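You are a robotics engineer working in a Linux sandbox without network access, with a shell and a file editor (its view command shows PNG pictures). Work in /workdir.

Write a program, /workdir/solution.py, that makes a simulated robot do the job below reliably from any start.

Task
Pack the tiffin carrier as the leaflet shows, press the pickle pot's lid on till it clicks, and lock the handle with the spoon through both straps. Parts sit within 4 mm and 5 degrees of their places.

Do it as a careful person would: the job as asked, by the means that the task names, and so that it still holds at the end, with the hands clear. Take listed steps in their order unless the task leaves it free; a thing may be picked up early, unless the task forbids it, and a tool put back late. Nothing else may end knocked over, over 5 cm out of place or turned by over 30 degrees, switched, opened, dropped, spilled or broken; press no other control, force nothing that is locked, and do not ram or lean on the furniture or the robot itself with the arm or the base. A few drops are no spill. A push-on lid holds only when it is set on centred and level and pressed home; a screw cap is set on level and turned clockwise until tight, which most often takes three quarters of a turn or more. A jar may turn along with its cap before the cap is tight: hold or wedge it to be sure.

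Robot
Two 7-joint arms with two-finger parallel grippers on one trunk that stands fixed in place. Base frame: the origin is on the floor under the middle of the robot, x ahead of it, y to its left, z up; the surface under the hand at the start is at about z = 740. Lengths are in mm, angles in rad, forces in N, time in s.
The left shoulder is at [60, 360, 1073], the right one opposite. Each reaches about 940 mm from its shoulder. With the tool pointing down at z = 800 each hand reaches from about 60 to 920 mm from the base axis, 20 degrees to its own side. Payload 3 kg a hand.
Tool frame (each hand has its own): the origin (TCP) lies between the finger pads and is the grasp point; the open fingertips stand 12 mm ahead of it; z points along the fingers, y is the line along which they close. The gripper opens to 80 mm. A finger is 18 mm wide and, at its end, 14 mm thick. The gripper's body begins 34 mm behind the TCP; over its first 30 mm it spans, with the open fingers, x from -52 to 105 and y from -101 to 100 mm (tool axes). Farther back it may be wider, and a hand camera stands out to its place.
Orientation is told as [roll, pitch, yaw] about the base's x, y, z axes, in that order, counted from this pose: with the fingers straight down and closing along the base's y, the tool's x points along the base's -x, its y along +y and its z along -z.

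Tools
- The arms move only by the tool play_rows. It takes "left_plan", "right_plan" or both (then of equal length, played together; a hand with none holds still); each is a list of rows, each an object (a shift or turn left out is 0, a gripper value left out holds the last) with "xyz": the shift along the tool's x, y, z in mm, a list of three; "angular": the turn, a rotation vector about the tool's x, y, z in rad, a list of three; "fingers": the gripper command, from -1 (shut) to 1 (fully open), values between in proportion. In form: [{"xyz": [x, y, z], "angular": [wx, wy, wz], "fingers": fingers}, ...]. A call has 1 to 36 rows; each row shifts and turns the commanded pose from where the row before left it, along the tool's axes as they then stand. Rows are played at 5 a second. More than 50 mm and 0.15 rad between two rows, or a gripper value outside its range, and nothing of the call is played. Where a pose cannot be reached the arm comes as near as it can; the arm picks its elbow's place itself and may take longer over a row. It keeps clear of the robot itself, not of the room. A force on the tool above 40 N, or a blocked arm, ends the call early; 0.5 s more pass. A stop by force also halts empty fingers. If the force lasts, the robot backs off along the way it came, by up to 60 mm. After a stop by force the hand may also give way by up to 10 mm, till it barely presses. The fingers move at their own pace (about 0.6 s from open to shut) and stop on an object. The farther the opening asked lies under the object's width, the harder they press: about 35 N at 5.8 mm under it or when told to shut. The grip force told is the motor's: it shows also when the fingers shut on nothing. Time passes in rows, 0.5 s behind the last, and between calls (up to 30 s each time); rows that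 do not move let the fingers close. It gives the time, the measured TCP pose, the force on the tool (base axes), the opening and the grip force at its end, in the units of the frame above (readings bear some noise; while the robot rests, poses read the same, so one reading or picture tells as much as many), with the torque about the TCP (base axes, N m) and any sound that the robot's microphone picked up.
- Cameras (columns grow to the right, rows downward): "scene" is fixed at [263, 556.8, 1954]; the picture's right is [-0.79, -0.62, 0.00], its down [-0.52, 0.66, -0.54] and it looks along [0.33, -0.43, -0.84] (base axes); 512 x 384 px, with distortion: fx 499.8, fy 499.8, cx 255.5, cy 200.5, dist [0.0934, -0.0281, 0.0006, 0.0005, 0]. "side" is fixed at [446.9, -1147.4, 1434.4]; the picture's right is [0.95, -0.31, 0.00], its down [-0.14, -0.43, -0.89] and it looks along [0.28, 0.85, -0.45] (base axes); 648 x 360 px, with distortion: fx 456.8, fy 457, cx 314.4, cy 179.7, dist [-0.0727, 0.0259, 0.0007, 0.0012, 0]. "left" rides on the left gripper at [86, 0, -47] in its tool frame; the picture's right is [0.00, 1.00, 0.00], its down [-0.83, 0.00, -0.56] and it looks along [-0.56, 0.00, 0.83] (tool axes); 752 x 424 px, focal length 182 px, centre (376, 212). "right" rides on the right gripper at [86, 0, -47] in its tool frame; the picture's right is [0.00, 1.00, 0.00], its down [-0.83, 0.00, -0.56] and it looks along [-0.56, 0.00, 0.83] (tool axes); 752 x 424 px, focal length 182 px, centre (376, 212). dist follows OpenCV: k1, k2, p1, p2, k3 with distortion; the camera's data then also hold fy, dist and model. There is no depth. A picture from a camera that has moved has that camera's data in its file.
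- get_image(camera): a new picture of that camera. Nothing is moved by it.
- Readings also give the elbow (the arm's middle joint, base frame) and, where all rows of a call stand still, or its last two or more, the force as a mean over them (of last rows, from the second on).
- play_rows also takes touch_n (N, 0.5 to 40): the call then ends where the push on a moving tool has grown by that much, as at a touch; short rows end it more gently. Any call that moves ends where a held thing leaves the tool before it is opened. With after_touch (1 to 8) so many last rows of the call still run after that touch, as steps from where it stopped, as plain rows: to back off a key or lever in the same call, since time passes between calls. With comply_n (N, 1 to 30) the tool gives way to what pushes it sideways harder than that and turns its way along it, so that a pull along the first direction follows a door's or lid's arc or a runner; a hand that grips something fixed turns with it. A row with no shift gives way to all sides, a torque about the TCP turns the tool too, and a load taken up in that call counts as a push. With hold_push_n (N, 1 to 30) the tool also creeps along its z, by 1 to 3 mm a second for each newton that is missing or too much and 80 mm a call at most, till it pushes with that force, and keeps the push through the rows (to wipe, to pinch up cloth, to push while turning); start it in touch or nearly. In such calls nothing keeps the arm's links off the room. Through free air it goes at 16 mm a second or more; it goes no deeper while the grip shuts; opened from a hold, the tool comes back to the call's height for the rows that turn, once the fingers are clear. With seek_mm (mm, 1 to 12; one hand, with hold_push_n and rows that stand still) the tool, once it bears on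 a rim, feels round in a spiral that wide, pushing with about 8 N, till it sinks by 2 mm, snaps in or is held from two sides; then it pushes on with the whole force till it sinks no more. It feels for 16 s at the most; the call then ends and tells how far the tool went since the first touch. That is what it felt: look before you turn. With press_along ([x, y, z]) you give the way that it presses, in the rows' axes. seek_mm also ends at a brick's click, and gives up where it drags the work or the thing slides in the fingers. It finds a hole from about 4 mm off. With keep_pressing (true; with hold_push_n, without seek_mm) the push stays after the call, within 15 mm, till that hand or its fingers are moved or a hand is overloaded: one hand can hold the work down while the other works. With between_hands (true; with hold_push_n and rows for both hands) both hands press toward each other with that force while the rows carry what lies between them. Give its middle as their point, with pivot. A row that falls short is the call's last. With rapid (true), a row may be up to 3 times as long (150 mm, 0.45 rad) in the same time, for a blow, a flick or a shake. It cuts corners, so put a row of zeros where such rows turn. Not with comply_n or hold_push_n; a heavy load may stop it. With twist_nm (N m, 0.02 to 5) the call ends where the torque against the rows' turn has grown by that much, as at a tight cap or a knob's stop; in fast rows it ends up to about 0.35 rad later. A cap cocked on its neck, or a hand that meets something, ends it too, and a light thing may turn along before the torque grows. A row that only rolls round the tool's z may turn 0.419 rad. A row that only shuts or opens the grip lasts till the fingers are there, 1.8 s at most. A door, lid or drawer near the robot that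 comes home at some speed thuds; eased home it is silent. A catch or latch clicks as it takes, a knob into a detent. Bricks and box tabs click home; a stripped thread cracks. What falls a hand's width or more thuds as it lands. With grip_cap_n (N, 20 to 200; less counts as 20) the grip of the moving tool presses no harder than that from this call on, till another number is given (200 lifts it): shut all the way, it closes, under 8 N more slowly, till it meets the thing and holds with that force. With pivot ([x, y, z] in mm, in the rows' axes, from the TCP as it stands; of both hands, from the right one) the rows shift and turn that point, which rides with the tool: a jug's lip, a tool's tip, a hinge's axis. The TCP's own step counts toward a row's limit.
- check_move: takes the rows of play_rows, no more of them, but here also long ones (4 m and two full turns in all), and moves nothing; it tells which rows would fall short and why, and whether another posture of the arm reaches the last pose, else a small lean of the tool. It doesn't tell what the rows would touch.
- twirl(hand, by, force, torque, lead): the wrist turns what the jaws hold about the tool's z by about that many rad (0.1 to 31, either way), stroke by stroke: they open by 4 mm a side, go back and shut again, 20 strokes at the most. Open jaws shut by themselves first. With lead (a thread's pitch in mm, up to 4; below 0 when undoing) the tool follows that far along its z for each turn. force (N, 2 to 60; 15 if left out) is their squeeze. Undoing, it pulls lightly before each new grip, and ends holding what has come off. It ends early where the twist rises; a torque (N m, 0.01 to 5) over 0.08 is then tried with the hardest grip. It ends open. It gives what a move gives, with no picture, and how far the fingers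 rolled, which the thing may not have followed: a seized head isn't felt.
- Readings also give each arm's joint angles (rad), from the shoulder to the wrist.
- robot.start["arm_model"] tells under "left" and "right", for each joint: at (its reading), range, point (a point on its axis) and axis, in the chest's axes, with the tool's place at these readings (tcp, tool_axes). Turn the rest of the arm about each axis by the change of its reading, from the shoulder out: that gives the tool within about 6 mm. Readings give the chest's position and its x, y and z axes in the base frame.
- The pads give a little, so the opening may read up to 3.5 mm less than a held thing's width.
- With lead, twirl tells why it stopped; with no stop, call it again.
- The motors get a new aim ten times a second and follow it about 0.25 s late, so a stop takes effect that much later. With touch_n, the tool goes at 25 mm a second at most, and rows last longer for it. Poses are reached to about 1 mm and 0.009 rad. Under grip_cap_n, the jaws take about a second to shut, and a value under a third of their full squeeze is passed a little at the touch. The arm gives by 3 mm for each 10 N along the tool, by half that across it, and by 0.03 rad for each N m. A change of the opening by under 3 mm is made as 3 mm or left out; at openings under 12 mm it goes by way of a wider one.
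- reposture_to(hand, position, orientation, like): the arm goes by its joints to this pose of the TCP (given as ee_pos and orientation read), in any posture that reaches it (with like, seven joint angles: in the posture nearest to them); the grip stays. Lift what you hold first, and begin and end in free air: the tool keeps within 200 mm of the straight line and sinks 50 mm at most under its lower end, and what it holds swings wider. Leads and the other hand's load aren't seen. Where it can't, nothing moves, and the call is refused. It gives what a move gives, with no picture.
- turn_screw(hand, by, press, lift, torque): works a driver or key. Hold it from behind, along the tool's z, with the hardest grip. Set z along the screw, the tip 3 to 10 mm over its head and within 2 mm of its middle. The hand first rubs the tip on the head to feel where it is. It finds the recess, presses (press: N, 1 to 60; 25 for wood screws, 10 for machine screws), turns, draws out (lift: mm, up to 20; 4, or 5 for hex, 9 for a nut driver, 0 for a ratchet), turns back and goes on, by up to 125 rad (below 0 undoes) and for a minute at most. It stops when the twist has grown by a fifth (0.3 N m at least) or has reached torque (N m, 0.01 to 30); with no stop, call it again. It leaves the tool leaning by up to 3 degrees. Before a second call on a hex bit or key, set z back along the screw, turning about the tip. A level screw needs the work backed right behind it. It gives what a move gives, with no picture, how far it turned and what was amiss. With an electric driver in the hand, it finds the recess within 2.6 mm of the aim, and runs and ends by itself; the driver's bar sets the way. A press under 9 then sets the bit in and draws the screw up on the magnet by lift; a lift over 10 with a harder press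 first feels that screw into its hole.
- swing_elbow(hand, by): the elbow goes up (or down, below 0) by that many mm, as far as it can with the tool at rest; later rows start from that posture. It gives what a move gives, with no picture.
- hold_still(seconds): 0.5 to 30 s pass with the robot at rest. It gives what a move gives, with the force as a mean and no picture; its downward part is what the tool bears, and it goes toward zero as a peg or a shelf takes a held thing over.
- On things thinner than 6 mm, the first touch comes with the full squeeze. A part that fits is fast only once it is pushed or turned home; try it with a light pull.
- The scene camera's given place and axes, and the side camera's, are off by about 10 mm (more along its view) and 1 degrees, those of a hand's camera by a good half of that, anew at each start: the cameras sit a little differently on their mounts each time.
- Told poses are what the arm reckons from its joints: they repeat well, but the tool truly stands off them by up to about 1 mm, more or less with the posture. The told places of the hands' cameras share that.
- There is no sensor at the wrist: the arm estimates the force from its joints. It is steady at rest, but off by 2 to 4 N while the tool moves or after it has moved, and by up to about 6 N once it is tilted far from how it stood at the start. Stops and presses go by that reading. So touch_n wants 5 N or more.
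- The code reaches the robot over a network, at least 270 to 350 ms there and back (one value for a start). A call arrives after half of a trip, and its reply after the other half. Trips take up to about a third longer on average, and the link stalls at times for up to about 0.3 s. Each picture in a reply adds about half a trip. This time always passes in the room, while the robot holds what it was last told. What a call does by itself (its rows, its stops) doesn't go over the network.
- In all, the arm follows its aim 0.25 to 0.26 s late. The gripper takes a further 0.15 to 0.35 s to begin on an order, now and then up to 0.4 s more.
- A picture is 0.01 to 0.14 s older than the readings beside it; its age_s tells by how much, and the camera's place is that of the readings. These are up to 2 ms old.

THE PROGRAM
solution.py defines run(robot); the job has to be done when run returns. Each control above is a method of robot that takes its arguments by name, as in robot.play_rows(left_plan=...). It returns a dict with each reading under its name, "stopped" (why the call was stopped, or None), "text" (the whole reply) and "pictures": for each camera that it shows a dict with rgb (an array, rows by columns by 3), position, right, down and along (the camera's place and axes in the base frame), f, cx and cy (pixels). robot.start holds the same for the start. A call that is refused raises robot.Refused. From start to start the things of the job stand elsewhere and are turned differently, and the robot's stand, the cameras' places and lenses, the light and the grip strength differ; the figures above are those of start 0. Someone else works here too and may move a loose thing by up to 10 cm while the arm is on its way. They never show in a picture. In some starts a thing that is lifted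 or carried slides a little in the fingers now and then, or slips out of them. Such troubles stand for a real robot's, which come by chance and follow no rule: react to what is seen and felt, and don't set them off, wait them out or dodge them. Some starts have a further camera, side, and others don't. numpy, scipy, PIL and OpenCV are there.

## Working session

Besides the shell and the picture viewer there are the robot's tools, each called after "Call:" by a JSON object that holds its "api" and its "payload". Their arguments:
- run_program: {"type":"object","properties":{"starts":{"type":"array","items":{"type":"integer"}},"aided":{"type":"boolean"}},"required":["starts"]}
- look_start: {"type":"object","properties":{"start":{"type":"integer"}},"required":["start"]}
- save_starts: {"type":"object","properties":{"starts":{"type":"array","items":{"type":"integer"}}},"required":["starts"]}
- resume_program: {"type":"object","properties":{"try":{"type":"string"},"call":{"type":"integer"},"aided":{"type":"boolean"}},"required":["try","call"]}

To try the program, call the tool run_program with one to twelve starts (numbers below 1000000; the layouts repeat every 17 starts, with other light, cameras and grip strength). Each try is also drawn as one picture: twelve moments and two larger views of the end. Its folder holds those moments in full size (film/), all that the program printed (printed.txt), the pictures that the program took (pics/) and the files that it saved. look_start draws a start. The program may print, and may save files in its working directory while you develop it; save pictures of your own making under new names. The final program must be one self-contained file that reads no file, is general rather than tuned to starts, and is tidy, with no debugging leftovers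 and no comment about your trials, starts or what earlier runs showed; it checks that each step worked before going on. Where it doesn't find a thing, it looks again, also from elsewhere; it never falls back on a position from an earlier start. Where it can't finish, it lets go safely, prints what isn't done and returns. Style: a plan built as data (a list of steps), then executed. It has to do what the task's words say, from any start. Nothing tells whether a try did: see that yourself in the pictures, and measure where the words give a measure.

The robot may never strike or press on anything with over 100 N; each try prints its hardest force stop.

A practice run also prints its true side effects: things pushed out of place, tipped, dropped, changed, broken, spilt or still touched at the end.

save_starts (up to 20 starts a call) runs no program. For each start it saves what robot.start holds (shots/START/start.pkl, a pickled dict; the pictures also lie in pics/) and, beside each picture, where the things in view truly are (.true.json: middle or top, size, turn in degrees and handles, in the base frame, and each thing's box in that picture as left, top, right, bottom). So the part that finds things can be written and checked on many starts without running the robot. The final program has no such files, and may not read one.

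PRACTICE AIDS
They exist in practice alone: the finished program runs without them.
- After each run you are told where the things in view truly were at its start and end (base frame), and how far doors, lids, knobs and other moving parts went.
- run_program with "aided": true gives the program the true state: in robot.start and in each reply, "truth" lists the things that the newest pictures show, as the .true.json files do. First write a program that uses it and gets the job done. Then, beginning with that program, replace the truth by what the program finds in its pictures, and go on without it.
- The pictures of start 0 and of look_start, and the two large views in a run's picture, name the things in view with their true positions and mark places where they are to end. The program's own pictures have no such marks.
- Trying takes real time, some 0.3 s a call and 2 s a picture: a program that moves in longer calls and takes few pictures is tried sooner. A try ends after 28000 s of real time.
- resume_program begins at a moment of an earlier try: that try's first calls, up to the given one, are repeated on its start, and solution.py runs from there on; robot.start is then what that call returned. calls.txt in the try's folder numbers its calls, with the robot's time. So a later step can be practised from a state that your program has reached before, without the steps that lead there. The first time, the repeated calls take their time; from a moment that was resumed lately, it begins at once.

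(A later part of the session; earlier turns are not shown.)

```bash
cd /workdir && wc -l src/*.py dev/*.py && cat src/00_head.py src/10_geometry.py src/20_vision.py
```

```text
    16 src/00_head.py
    87 src/10_geometry.py
   254 src/20_vision.py
   100 src/25_calibration.py
   159 src/30_arm.py
   247 src/40_parts.py
   129 src/45_finding.py
   273 src/50_planning.py
    79 src/55_ways.py
   459 src/60_packer.py
    33 src/70_plan.py
    63 dev/ba.py
    45 dev/base.py
    10 dev/build.py
    19 dev/chk.py
    13 dev/crop.py
    10 dev/det_test.py
     8 dev/ed.py
    21 dev/fing.py
    11 dev/fing2.py
    51 dev/fing3.py
    16 dev/fit_test.py
    13 dev/lay.py
    12 dev/leaf_test.py
    23 dev/lib.py
    36 dev/m1.py
    40 dev/m2.py
    21 dev/m3.py
    36 dev/m4.py
    34 dev/meas.py
    12 dev/mont.py
    21 dev/obs_test.py
    34 dev/plan_test.py
    39 dev/show.py
    11 dev/summ.py
    93 dev/trace.py
    16 dev/x1.py
    96 dev/x2.py
    45 dev/x3.py
    69 dev/x_common.py
  2754 total
"""Pack a tiffin carrier with two arms.

The job is a list of steps (PLAN, at the end of the file).  Every step looks
for its part, takes it, measures how it lies in the fingers, sets it in its
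place and looks at the result.  Lengths are in mm and angles in rad; a pose is
a 4 x 4 matrix in the robot's base frame.
"""
import copy
import itertools
from dataclasses import dataclass, field, replace

import cv2
import numpy as np
from scipy.optimize import least_squares
from scipy.spatial.transform import Rotation

# ---------------------------------------------------------------- geometry

X, Y, Z = np.eye(3)
TOOL_DOWN = np.diag([-1.0, 1.0, -1.0])


def rad(degrees):
    return np.radians(degrees)


def wrap(angle, period=2 * np.pi):
    return (angle + period / 2) % period - period / 2


def norm(v):
    return np.linalg.norm(v, axis=-1)


def unit(v):
    return v / np.maximum(norm(v), 1e-9)[..., None]


def heading(angle):
    """The level unit vector (or vectors) at this angle from the base's x."""
    angle = np.asarray(angle, float)
    return np.stack([np.cos(angle), np.sin(angle), np.zeros_like(angle)], -1)


def rotation(vector):
    return cv2.Rodrigues(np.asarray(vector, float))[0]


def rotation_vector(matrix):
    return Rotation.from_matrix(matrix[:3, :3]).as_rotvec()


def pose(position=(0, 0, 0), axes=np.eye(3)):
    result = np.eye(4)
    result[:3, :3] = axes
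    result[:3, 3] = position
    return result


def upright(position, yaw=0.0):
    return pose(position, rotation(yaw * Z))


def tool_pose(position, yaw=0.0, lean=0.0):
    """Fingers down, camera facing along yaw; lean > 0 points the fingers that way too."""
    return pose(position, rotation(yaw * Z) @ rotation(-lean * Y) @ TOOL_DOWN)


def inverse(a):
    return pose(-a[:3, :3].T @ a[:3, 3], a[:3, :3].T)


def carry(a, points):
    return np.asarray(points, float) @ a[:3, :3].T + a[:3, 3]


def shifted(a, offset):
    return pose(a[:3, 3] + offset, a[:3, :3])


def nudged(a, step):
    """Pose a after a small shift and turn (six numbers) in its own axes."""
    return a @ pose(step[:3], rotation(step[3:6]))


def yaw_of(a):
    return np.arctan2(a[1, 0], a[0, 0])


def tilt_of(a):
    return np.arccos(np.clip(a[2, 2], -1, 1))


def gap(a, b):
    """Distance and angle between two poses."""
    return norm(a[:3, 3] - b[:3, 3]), norm(rotation_vector(inverse(a) @ b))


def between(a, b, share):
    turn = rotation_vector(inverse(a) @ b)
    return pose(a[:3, 3] + share * (b[:3, 3] - a[:3, 3]), a[:3, :3] @ rotation(share * turn))


# ---------------------------------------------------------------- pictures

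CAMERA_DIP = np.arctan2(0.5624, 0.8269)
NOMINAL_MOUNT = pose((86, 0, -47), np.array([
    [0, -np.cos(CAMERA_DIP), -np.sin(CAMERA_DIP)],
    [1, 0, 0],
    [0, -np.sin(CAMERA_DIP), np.cos(CAMERA_DIP)]]))


def sample(image, uv):
    """Interpolated values of an image at an array of pixel positions (n x m x 2)."""
    uv = np.nan_to_num(uv).astype(np.float32)
    return cv2.remap(image, uv[..., 0], uv[..., 1], cv2.INTER_CUBIC, borderMode=cv2.BORDER_REPLICATE)


class View:
    """A hand camera's picture, with the pose of the tool and of the camera."""

    def __init__(self, picture, mount=NOMINAL_MOUNT, opening=80.0):
        axes = np.column_stack([picture["right"], picture["down"], picture["along"]])
        told = pose(picture["position"], Rotation.from_matrix(axes).as_matrix())
        self.tool = told @ inverse(NOMINAL_MOUNT)
        self.camera = self.tool @ mount
        self.opening = opening
        self.rgb = np.ascontiguousarray(picture["rgb"])
        self.focal = float(picture["f"])
        self.centre = np.array([picture["cx"], picture["cy"]], float) - 0.5
        self.layers = {}
        self.load = []

    @property
    def eye(self):
        return self.camera[:3, 3]

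    def from_tool(self):
        """The same view in the tool's frame, for things that ride in the hand."""
        other = copy.copy(self)
        other.tool, other.camera = np.eye(4), inverse(self.tool) @ self.camera
        return other

    def layer(self, name):
        """The picture as grey, as colour, or as the strength of white, red or blue."""
        if name not in self.layers:
            rgb = self.rgb.astype(np.float32)
            red, green, blue = cv2.split(rgb)
            self.layers[name] = {"grey": lambda: (red + green + blue) / 3,
                                 "colour": lambda: rgb,
                                 "white": lambda: rgb.min(2),
                                 "red": lambda: red - (green + blue) / 2,
                                 "blue": lambda: blue - (red + green) / 2}[name]()
        return self.layers[name]

    def project(self, points):
        local = carry(inverse(self.camera), points)
        depth = np.where(local[..., 2:] > 5, local[..., 2:], np.nan)
        return local[..., :2] / depth * self.focal + self.centre

    def rays(self, uv):
        """Directions, in the camera's axes, of pixel positions."""
        flat = (np.asarray(uv, float) - self.centre) / self.focal
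        return np.concatenate([flat, np.ones_like(flat[..., :1])], -1)

    def inside(self, uv, margin=3):
        height, width = self.rgb.shape[:2]
        return ((uv[..., 0] > margin) & (uv[..., 0] < width - 1 - margin)
                & (uv[..., 1] > margin) & (uv[..., 1] < height - 1 - margin))

    def sees(self, points):
        uv = self.project(points)
        inside = self.inside(uv)
        pixel = np.where(inside[..., None], uv, 0).round().astype(int)
        return inside & (self.cover()[pixel[..., 1], pixel[..., 0]] == 0)

    def past(self, load):
        """The same view with a load in the way: convex clouds of points in the tool's frame."""
        other = copy.copy(self)
        other.load = load
        return other

    def cover(self):
        """Mask of what the own hand and its load hide."""
        mask = np.zeros(self.rgb.shape[:2], np.uint8)
        for solid in hand_in_picture(self.opening) + self.load:
            uv = self.project(carry(self.tool, solid))
            uv = uv[np.isfinite(uv).all(1)]
            if len(uv) > 2:
                corners = cv2.convexHull(np.clip(uv, -3000, 3000).round().astype(np.int32))
                cv2.fillConvexPoly(mask, corners, 1)
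        return cv2.dilate(mask, np.ones((5, 5), np.uint8))


def box_corners(xs, ys, zs):
    return np.array(list(itertools.product(xs, ys, zs)), float)


def drum(radius, low, high):
    """Points that span an upright cylinder."""
    ring = radius * heading(np.linspace(0, 2 * np.pi, 24, endpoint=False))
    return np.vstack([ring + low * Z, ring + high * Z])


def hand_in_picture(opening):
    """The convex parts of the hand that its own camera sees, in the tool's frame."""
    half = opening / 2
    parts = [box_corners((-22, 22), (-103, 103), (-60, -34))]
    for side in (-1, 1):
        pad = box_corners((-9.5, 9.5), (half - 1, half + 15), (-6, 11))
        shank = np.vstack([box_corners((-11, 11), (half + 8, half + 17), (-5,)),
                           box_corners((-11, 11), (half + 12, half + 28), (-21, -36))])
        parts += [pad * (1, side, 1), shank * (1, side, 1)]
    return parts


@dataclass
class Edges:
    """Points on a thing's edges, in its own frame.

    along and outward are directions at each point.  contrast is +1 where the
    inner side is the brighter in the named layer, -1 where it is the darker and
    0 where either may be.
    """
    points: np.ndarray
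    along: np.ndarray
    outward: np.ndarray
    contrast: int = 0
    layer: str = "colour"
    weight: float = 1.0

    def only(self, chosen):
        return Edges(self.points[chosen], self.along[chosen], self.outward[chosen],
                     self.contrast, self.layer, self.weight)

    def at(self, place):
        axes = place[:3, :3].T
        return Edges(carry(place, self.points), self.along @ axes, self.outward @ axes,
                     self.contrast, self.layer, self.weight)


def merged(outline):
    """The same edges in as few groups as their looks allow."""
    groups = {}
    for edges in outline:
        groups.setdefault((edges.contrast, edges.layer, edges.weight), []).append(edges)
    return [Edges(*(np.vstack([getattr(edges, name) for edges in group]) for name in ("points", "along", "outward")),
                  *look) for look, group in groups.items()]


def line(start, end, outward, spacing=2.0, count=None, **look):
    start, end = np.asarray(start, float), np.asarray(end, float)
    count = count or max(2, round(norm(end - start) / spacing) + 1)
    points = np.linspace(start, end, count)
    return Edges(points, np.tile(unit(end - start), (count, 1)),
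                 np.tile(np.asarray(outward, float), (count, 1)), **look)


def circle(radius, height, count=90, **look):
    angles = np.linspace(0, 2 * np.pi, count, endpoint=False)
    return Edges(radius * heading(angles) + height * Z, heading(angles + np.pi / 2), heading(angles), **look)


def edge_profiles(view, edges, reach, cover=None):
    """Strength of the picture's edges across the model's edges (given in the base frame).

    Returns the indices of the points in sight, their pixels and normals, the
    offsets searched and the strength at each of them.
    """
    uv = view.project(edges.points)
    tangent = unit(view.project(edges.points + 0.3 * edges.along) - uv)
    normal = tangent[:, ::-1] * (1, -1)
    normal *= np.sign(np.sum(normal * (view.project(edges.points + 0.3 * edges.outward) - uv), 1))[:, None]
    seen = np.flatnonzero(view.inside(uv) & np.isfinite(normal).all(1))
    if cover is not None:
        pixel = uv[seen].round().astype(int)
        seen = seen[cover[pixel[:, 1], pixel[:, 0]] == 0]
    uv, tangent, normal = uv[seen], tangent[seen], normal[seen]
    offsets = np.arange(-reach - 1, reach + 1.01, 0.5)
    if not len(seen):
        return seen, uv, normal, offsets[1:-1], np.zeros((0, len(offsets) - 2))
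    track = uv[:, None] + offsets[None, :, None] * normal[:, None]
    image = view.layer(edges.layer)
    profile = sum(sample(image, track + k * tangent[:, None]) for k in (-1, 0, 1)) / 3
    slope = profile[:, :-2] - profile[:, 2:]
    if slope.ndim == 3:
        strength = norm(slope) / np.sqrt(3)
    else:
        strength = slope * edges.contrast if edges.contrast else np.abs(slope)
    return seen, uv, normal, offsets[1:-1], strength


def find_edges(view, edges, reach, cover=None, faint=2.5):
    """For each model point in sight, the picture's edge near it.

    Returns indices, the edge's pixels, the normals there and a trust from 0 to 1.
    """
    seen, uv, normal, offsets, strength = edge_profiles(view, edges, reach, cover)
    middle = strength[:, 1:-1]
    peak = (middle >= strength[:, :-2]) & (middle > strength[:, 2:]) & (middle > faint)
    merit = np.sqrt(np.where(peak, middle, 0)) * np.exp(-0.5 * (offsets[1:-1] / reach) ** 2)
    rows, best = np.arange(len(seen)), merit.argmax(1) + 1
    before, top, after = (strength[rows, best + k] for k in (-1, 0, 1))
    shift = offsets[best] + 0.25 * (before - after) / np.minimum(before - 2 * top + after, -1e-6)
    found = peak[rows, best - 1]
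    trust = np.where(found, top / (np.abs(top) + 8), 0)
    return seen, uv + np.where(found, shift, 0)[:, None] * normal, normal, trust


@dataclass
class Fit:
    """A fitted pose, the share of the model's visible edges that the pictures confirm, and their number."""
    place: np.ndarray
    share: float
    count: int


def fit_pose(outline, views, guess, play, reaches=(6, 3, 1.5, 1.5)):
    """Refine a thing's pose till its edges lie on those in the pictures.

    outline(eye) gives the thing's edges as seen from a point of its own frame.
    play is how far the pose may be off the guess: three shifts and three turns
    in the thing's axes, 0 for what is known.
    """
    free = np.flatnonzero(play)
    stiffness = np.diag(1 / np.square(np.asarray(play, float)[free]))
    covers = [view.cover() for view in views]
    place, misses, trusts, weights = guess, np.zeros(0), np.zeros(0), np.zeros(0)
    for reach in reaches:
        hits = []
        for number, (view, cover) in enumerate(zip(views, covers)):
            for edges in merged(outline(carry(inverse(place), view.eye))):
                seen, uv, normal, trust = find_edges(view, edges.at(place), reach, cover)
                hits.append((np.full(len(seen), number), edges.points[seen], view.rays(uv)[:, :2],
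                             normal * view.focal, trust, np.full(len(seen), edges.weight)))
        numbers, points, aims, normals, trusts, weights = (np.concatenate(column) for column in zip(*hits))
        if len(points) < 8:
            return Fit(guess, 0.0, 0)
        for _ in range(5):
            to_camera = np.array([inverse(view.camera) @ place for view in views])[numbers]
            local = np.einsum("nij,nj->ni", to_camera[:, :3, :3], points) + to_camera[:, :3, 3]
            flat = local[:, :2] / local[:, 2:]
            misses = np.sum((flat - aims) * normals, 1)
            slope = np.column_stack([normals, -np.sum(normals * flat, 1)]) / local[:, 2:]
            slope = np.einsum("ni,nij->nj", slope, to_camera[:, :3, :3])
            slope = np.hstack([slope, np.cross(points, slope)])[:, free]
            say = weights * trusts ** 2 / (1 + (misses / (0.3 * reach)) ** 2)
            off_guess = inverse(guess) @ place
            off_guess = np.r_[off_guess[:3, 3], rotation_vector(off_guess)][free]
            step = np.zeros(6)
            step[free] = -np.linalg.solve(slope.T @ (slope * say[:, None]) + stiffness,
                                          slope.T @ (say * misses) + stiffness @ off_guess)
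            place = nudged(place, step)
    confirmed = (trusts > 0.35) & (np.abs(misses) < 0.8)
    return Fit(place, float(np.sum(weights * confirmed) / weights.sum()), int(confirmed.sum()))
```

```bash
cd /workdir && cat src/30_arm.py src/40_parts.py
```

```text
# ---------------------------------------------------------------- arms

WRIST_BACK, WRIST_OFFSET, ARM_LENGTH = 207.0, 88.0, 719.0
WRIST_RANGE = (-3.648, 2.077)
FINGERTIP = 10.5


class Trouble(Exception):
    """A step did not go as it should have."""


@dataclass
class Pace:
    """The longest shift and turn of one row."""
    shift: float
    turn: float


BRISK, STEADY, SLOW, CREEP = Pace(45, 0.135), Pace(26, 0.09), Pace(6, 0.03), Pace(1.2, 0.01)


def in_rows(start, end):
    """The way to a pose in as few rows as the robot takes."""
    distance, angle = gap(start, end)
    count = int(max(distance / 49.5, angle / 0.148)) + 1
    return [between(start, end, (k + 1) / count) for k in range(count)]


def easing(rows):
    """The shares of a way that are done after each row; the first row and the last are shorter."""
    steps = np.ones(int(np.ceil(rows)) + 1 if rows > 1 else 1)
    steps[[0, -1]] = 0.5
    return np.cumsum(steps) / steps.sum()


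def tool_yaw(tools):
    return np.arctan2(-tools[..., 0, 1], tools[..., 1, 1])


class Arm:
    """One arm with its gripper and its camera."""

    def __init__(self, robot, name):
        self.robot, self.name = robot, name
        self.side = 1 if name == "left" else -1
        start = self.reading = robot.start
        self.shoulder = np.add(start["chest position"],
                               np.dot(start["arm_model"][name]["point"][0], start["chest axes"]))
        self.home = tool_pose((420, self.side * 450, 1080))
        self.mount = NOMINAL_MOUNT
        self.aim = self.tool
        self.sounds = ""

    # What the arm can do.

    def wrist(self, tools):
        """Where the wrist stands, as near to the shoulder as may be, for tool poses."""
        axis = tools[..., :3, 2]
        flange = tools[..., :3, 3] - WRIST_BACK * axis
        away = flange - self.shoulder
        return flange - WRIST_OFFSET * unit(away - axis * np.sum(away * axis, -1, keepdims=True))

    def spare_reach(self, tools):
        return ARM_LENGTH - norm(self.wrist(tools) - self.shoulder)

    def wrist_turn(self, tools):
        """The last joint's angle for tool poses, and how far that is from its limits."""
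        axis = tools[..., :3, 2]
        outward = tools[..., :3, 3] - WRIST_BACK * axis - self.wrist(tools)
        turn = self.side * np.arctan2(-np.sum(outward * tools[..., :3, 1], -1),
                                      -np.sum(outward * tools[..., :3, 0], -1))
        middle, half = np.mean(WRIST_RANGE), np.ptp(WRIST_RANGE) / 2
        off_middle = wrap(turn - middle)
        return middle + off_middle, half - np.abs(off_middle)

    def swing(self, start, end):
        """The turn about the vertical from one tool pose to another that the last joint allows."""
        def yaw(tool):
            away = tool[:3, 3] - self.shoulder
            return np.arctan2(away[1], away[0]) + self.side * self.wrist_turn(tool)[0]
        rough = yaw(end) - yaw(start)
        return rough + wrap(tool_yaw(end) - tool_yaw(start) - rough)

    def leg(self, start, end, pace):
        """Poses, one for each row, that lead straight from start to end."""
        swing = self.swing(start, end)
        if gap(start, end)[1] < 0.3 and abs(swing) > np.pi:
            swing = wrap(swing)
        unswung = pose(end[:3, 3], rotation(-swing * Z) @ end[:3, :3])
        distance, lean = gap(start, unswung)
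        poses = []
        for share in easing(max(distance / pace.shift, (abs(swing) + lean) / pace.turn)):
            at = between(start, unswung, share)
            poses.append(pose(at[:3, 3], rotation(share * swing * Z) @ at[:3, :3]))
        return poses

    # What the arm tells.

    @property
    def tool(self):
        axes = Rotation.from_euler("xyz", self.reading[self.name + "_orientation"]).as_matrix()
        return pose(self.reading[self.name + "_ee_pos"], axes @ TOOL_DOWN)

    @property
    def opening(self):
        return self.reading[self.name + "_opening"]

    @property
    def squeeze(self):
        return self.reading[self.name + "_grasp_force"]

    def look(self):
        """A new view.  Its camera's place tells the tool's pose best, so moves go on from that."""
        reply = self.robot.get_image(camera=self.name)
        self.sounds += reply.get("heard") or ""
        view = View(reply["pictures"][self.name], self.mount, self.opening)
        self.aim = view.tool
        return view

    # What the arm does.

    def play(self, poses, opening=None, **options):
        """Go through these poses, one a row.  Returns why the arm stopped early, or None."""
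        poses = [step for a, b in zip([self.aim] + poses, poses) for step in in_rows(a, b)]
        for first in range(0, len(poses), 36):
            rows = []
            for target in poses[first:first + 36]:
                step = inverse(self.aim) @ target
                rows.append({"xyz": step[:3, 3].tolist(), "angular": rotation_vector(step).tolist()})
                self.aim = target
            if opening is not None and first == 0:
                rows[0]["fingers"] = float(np.clip(opening / 40 - 1, -1, 1))
            try:
                self.reading = self.robot.play_rows(**{self.name + "_plan": rows}, **options)
            except self.robot.Refused as refusal:
                self.aim = self.tool
                raise Trouble(f"the {self.name} arm refused a move: {refusal}") from None
            self.sounds += self.reading.get("heard") or ""
            distance, angle = gap(self.aim, self.tool)
            if self.reading["stopped"] or distance > 12 or angle > 0.06:
                self.aim = self.tool
                return self.reading["stopped"] or "fell short"
        return None

    def move(self, *targets, pace=BRISK, **options):
        poses = []
        for target in targets:
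            poses += self.leg(poses[-1] if poses else self.aim, target, pace)
        return self.play(poses, **options)

    def set_opening(self, opening):
        """Open or shut the fingers.  A jolt may halt them, so the order is given till they rest."""
        for attempt in range(5):
            before = self.opening
            stopped = self.play([self.aim], opening)
            if attempt and not stopped and abs(self.opening - before) < 0.3:
                break


# ---------------------------------------------------------------- the parts
# A part's own frame has its origin under its middle and z up.  The frame's
# straps, the handle's plate and the spoon's stem lie along x.

TIN_RADIUS, TIN_HEIGHT = 57.5, 52.0
STRAP_AT, STRAP_TOP = 60.6, 194.7
SLOT_LOW, SLOT_HIGH = 174.0, 181.5
BOWL_AT, SPOON_TIP = 78.0, -100.0
STEEL, HOLLOW = dict(contrast=1, layer="white"), dict(contrast=-1, layer="white")
RED, BLUE = dict(contrast=1, layer="red"), dict(contrast=1, layer="blue")


def facing(edges, eye, low=-1.0, high=1.0):
    """The part of a circle whose outward side is turned so far toward the eye."""
    toward = np.sum(edges.outward * unit((eye - edges.points) * (1, 1, 0)), 1)
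    return edges.only((toward >= low) & (toward <= high))


def rod_outline(start, end, radius, eye, **look):
    start, end = np.asarray(start, float), np.asarray(end, float)
    axis = unit(end - start)
    to_eye = eye - start - axis * np.dot(eye - start, axis)
    near = min(radius / max(norm(to_eye), 1e-6), 0.99)
    across = np.cross(axis, unit(to_eye)) * np.sqrt(1 - near ** 2)
    sides = [near * unit(to_eye) + sign * across for sign in (-1, 1)]
    return [line(start + radius * side, end + radius * side, side, **look) for side in sides]


def not_behind(edges, eye, inside):
    """The points whose line of sight doesn't pass through the space that inside() tells."""
    depth = np.arange(3.0, 150.0, 3.0)[None, :, None]
    sight = edges.points[:, None] + depth * unit(eye - edges.points)[:, None]
    return edges.only(~inside(sight).any(1))


def in_drum(radius, low, high):
    return lambda p: (norm(p[..., :2]) < radius) & (p[..., 2] > low) & (p[..., 2] < high)


def tin_outline(eye):
    return [circle(TIN_RADIUS, 50.9, **STEEL), circle(54.7, 50.5, **HOLLOW)]


def lid_outline(eye):
    rim = not_behind(circle(TIN_RADIUS, 8.3, **STEEL), eye, in_drum(15, 10, 29))
    knob = dict(weight=2, **HOLLOW)
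    return ([rim, facing(circle(13.6, 26.8, 30, **HOLLOW), eye, high=-0.1), facing(circle(13.6, 13, 40, **knob), eye, 0.3)]
            + rod_outline((0, 0, 15), (0, 0, 25), 13.6, eye, **knob))


def pot_outline(eye):
    return [facing(circle(19.7, 27.4, 60, **STEEL), eye, high=-0.3), circle(17.7, 27.4, 60, **HOLLOW),
            facing(circle(22.2, 1.2, 60, weight=0.5, **STEEL), eye, low=0.3)]


def pot_lid_outline(eye):
    return [facing(circle(23.6, 10.8, 72, **BLUE), eye, high=0.0), facing(circle(23.5, 0, 72, **BLUE), eye, low=0.15)]


def handle_outline(eye):
    top, edges = 3.4, []
    for sign in (-1, 1):
        edges += [line((-69, sign * 19, top), (69, sign * 19, top), sign * Y, 3, **STEEL),
                  line((sign * 71, -17, top), (sign * 71, 17, top), sign * X, **STEEL)]
        if sign * eye[0] > 57.3:
            edges.append(line((sign * 64, -11, top), (sign * 64, 11, top), -sign * X, **STEEL))
        if sign * eye[0] < 64:
            edges.append(line((sign * 57.3, -11, top), (sign * 57.3, 11, top), sign * X, **STEEL))

    def in_grip(p):
        return (np.abs(p[..., 0]) < 46) & (np.hypot(p[..., 1], p[..., 2] - 42) < 10)

    return ([not_behind(part, eye, in_grip) for part in edges]
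            + rod_outline((-39, 0, 42), (39, 0, 42), 7.8, eye, **RED))


def spoon_outline(eye):
    """The spoon's origin lies on the upper face of its stem."""
    angles = np.linspace(-2.6, 2.6, 44)
    bowl = Edges((22.1, 15, 0) * heading(angles) + (BOWL_AT, 0, 0.4),
                 unit((22.1, 15, 0) * heading(angles + np.pi / 2)), heading(angles), **STEEL)
    edges = [bowl, line((SPOON_TIP, -1, 0), (SPOON_TIP, 1, 0), -X, 1, weight=2, **STEEL)]
    for sign in (-1, 1):
        edges += [line((-88, sign * 5, 0), (53, sign * 5, 0), sign * Y, 3, **STEEL),
                  line((-99, sign * 2, 0), (-91, sign * 4.7, 0), sign * Y, 1.5, **STEEL)]
    return edges


def strap_outline(eye, sign, low):
    """One strap from this height up.  Its flanks mirror the room, but its narrow top faces are bright."""
    corners = [(-11.8, low), (-11.8, 185), (-4.5, STRAP_TOP), (4.5, STRAP_TOP), (11.8, 185), (11.8, low)]
    front = 1.5 * np.sign(eye[0] - sign * STRAP_AT)
    edges = []
    for a, b in zip(corners, corners[1:]):
        a, b = np.array([sign * STRAP_AT, *a]), np.array([sign * STRAP_AT, *b])
        along = unit(b - a)
        outward = np.cross(X, along)
        turned_to_eye = np.dot(outward, unit(eye - a))
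        if outward[2] > 0.1 and turned_to_eye > 0.2:
            edges += [line(a + along + x * X, b - along + x * X, x * X, count=7, weight=2, **STEEL)
                      for x in (-1.5, 1.5)]
        else:
            face = -front if turned_to_eye > 0 else front
            edges.append(line(a + along + face * X, b - along + face * X, outward + face * X / 3,
                              6 if norm(b - a) > 30 else 2, weight=0.6))
    return edges


def frame_outline(eye, filled=0.0, low=14.0):
    """Edges of the frame, filled with tins up to a height; the straps from low upward."""
    base = facing(circle(62.0, 4.0, 120, **STEEL), eye, low=0.05 if filled else -1)
    edges = [base.only(np.abs(base.points[:, 1]) > 14)] + strap_outline(eye, -1, low) + strap_outline(eye, 1, low)
    return [not_behind(part, eye, in_drum(TIN_RADIUS + 0.5, 8, filled)) for part in edges] if filled else edges


def leaflet_outline(eye):
    """The leaflet is a tent of card.  Its origin lies in the middle of its front edge."""
    edges = [line((0, -205, 1), (0, 205, 1), -X, 8, **STEEL)]
    for sign in (-1, 1):
        foot, ridge = np.array([0, sign * 210, 0]), np.array([96, sign * 210, 265])
        knee = foot + 0.15 * (ridge - foot)
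        edges += [line(foot, knee, sign * Y, 4, weight=2, **STEEL), line(knee, ridge, sign * Y, 10)]
    return edges


@dataclass
class Solid:
    """An upright column with a rounded, oblong footprint."""
    place: np.ndarray
    half: tuple
    rounding: float
    top: float

    def at(self, place):
        return Solid(place @ self.place, self.half, self.rounding, self.top)

    @property
    def summit(self):
        return self.place[2, 3] + self.top

    def offsets(self, points):
        """How far points lie beside the column, and how far above it."""
        x, y, z = np.moveaxis(points - self.place[:3, 3], -1, 0)
        cos, sin = np.cos(yaw_of(self.place)), np.sin(yaw_of(self.place))
        along, across = np.abs(cos * x + sin * y) - self.half[0], np.abs(cos * y - sin * x) - self.half[1]
        return np.hypot(np.maximum(along, 0), np.maximum(across, 0)) - self.rounding, z - self.top

    def distance(self, points):
        beside, above = self.offsets(points)
        return np.hypot(np.maximum(beside, 0), np.maximum(above, 0)) + np.minimum(np.maximum(beside, above), 0)

    def underside(self):
        """Points spread over the footprint."""
        reach = np.add(self.half, self.rounding)
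        grid = box_corners(*(np.linspace(-r, r, int(r / 9) + 2) for r in reach), (0,))
        over = np.maximum(np.abs(grid[:, :2]) - self.half, 0)
        grid[:, :2] -= np.sign(grid[:, :2]) * unit(over) * np.maximum(norm(over) - self.rounding, 0)[:, None]
        return carry(self.place, grid)


def column(radius, top, half=(0, 0), at=(0, 0, 0)):
    return Solid(pose(at), half, radius, top)


@dataclass
class Hold:
    """A way to hold a part: the tool's pose in the part's frame and what speaks against it."""
    grip: np.ndarray
    cost: float = 0.0


def holds(point, yaws, leans=((0, 0), (-12, 0.3), (-24, 1.8), (-36, 4), (12, 6))):
    """Holds at a point.  The leans come with their cost: one over 0 brings the camera down near the table."""
    return [Hold(tool_pose(point, rad(yaw), rad(lean)), cost) for yaw in yaws for lean, cost in leans]


@dataclass(eq=False)
class Part:
    name: str
    outline: callable
    solids: list
    turns: int                  # in how many turns about z it looks the same
    holds: list = None
    width: float = None         # between the shut fingers
    gape: float = None          # opening of the fingers round it
    seat: np.ndarray = None     # its place in the frame
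    hue: float = None           # of the food in it, in degrees

    def body(self):
        """Convex clouds of points that span the part."""
        return [np.vstack([solid.underside(), solid.underside() + solid.top * Z]) for solid in self.solids]


ROUND = 36


def tin(name, seat, hue):
    return Part(name, tin_outline, [column(TIN_RADIUS, TIN_HEIGHT)], ROUND,
                holds((0, 56, 49.5), (0, 180)), 3.5, 26, pose(seat * Z), hue)


FRAME = Part("frame", frame_outline,
             [column(62, 10)] + [column(0, STRAP_TOP, (1.5, 12), (x, 0, 0)) for x in (-STRAP_AT, STRAP_AT)], 2,
             holds((STRAP_AT, 0, 175), (90, -90)), 3, 30)
RICE, CURRY, SALAD = tin("rice tin", 4, 46), tin("curry tin", 50, 12), tin("salad tin", 96, 80)
POT = Part("pickle pot", pot_outline, [column(22, 28)], ROUND,
           holds((0, 0, 31), (0,)), 40, 52, pose(106 * Z))
POT_LID = Part("pot lid", pot_lid_outline, [column(24, 11)], ROUND,
               holds((0, 0, 12.5), (0,)), 46.5, 60, pose(127.5 * Z))
LID = Part("tiffin lid", lid_outline, [column(TIN_RADIUS, 12), column(14, 28)], ROUND,
           holds((0, 0, 25), (0,)), 27, 46, pose(142 * Z))
HANDLE = Part("handle", handle_outline, [column(0, 4, (71, 19)), column(8, 50, (36, 9))], 2,
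              holds((0, 0, 43), (0,)), 15, 36, pose(170 * Z))
SPOON = Part("spoon", spoon_outline, [column(5, 1, (95, 0)), column(15, 1, (7, 0), (BOWL_AT, 0, 0))], 1,
             holds((BOWL_AT, 0, 0), (180,), ((15, 0), (22, 0.2))), 27.5, 46, pose((12, 0, 177)))
SPOON_REST = column(0, 18, (60, 16))
SPOON_OVER_REST = 20.5
LEAFLET = Part("leaflet", leaflet_outline,
               [column(0, 53 * (k + 1), (96 - 19 * k, 210), (96, 0, 0)) for k in range(5)], 1)
TINS = [RICE, CURRY, SALAD]
CONTENTS = TINS + [POT, POT_LID, LID, HANDLE, SPOON]


def carrier_outline(packed, low=14.0):
    """The outline of the frame with these parts in it: straps, base and the uppermost tin or lid."""
    tiers = [part for part in TINS + [LID] if part in packed]

    def outline(eye):
        if not tiers:
            return frame_outline(eye, 0, low)
        top = tiers[-1]
        edges = [edges.at(top.seat) for edges in top.outline(eye - top.seat[:3, 3])]
        return edges + frame_outline(eye, top.seat[2, 3] + top.solids[0].top - 3, low)

    return outline


def top_outline(eye):
    """The straps' heads over the packed tins."""
    return frame_outline(eye, 150, 150)


def spoon_pose(frame, tip):
    """The spoon in line with the slots, its tip at this x of the frame."""
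    return frame @ pose((tip - SPOON_TIP, 0, (SLOT_LOW + SLOT_HIGH) / 2 + 0.5))
```

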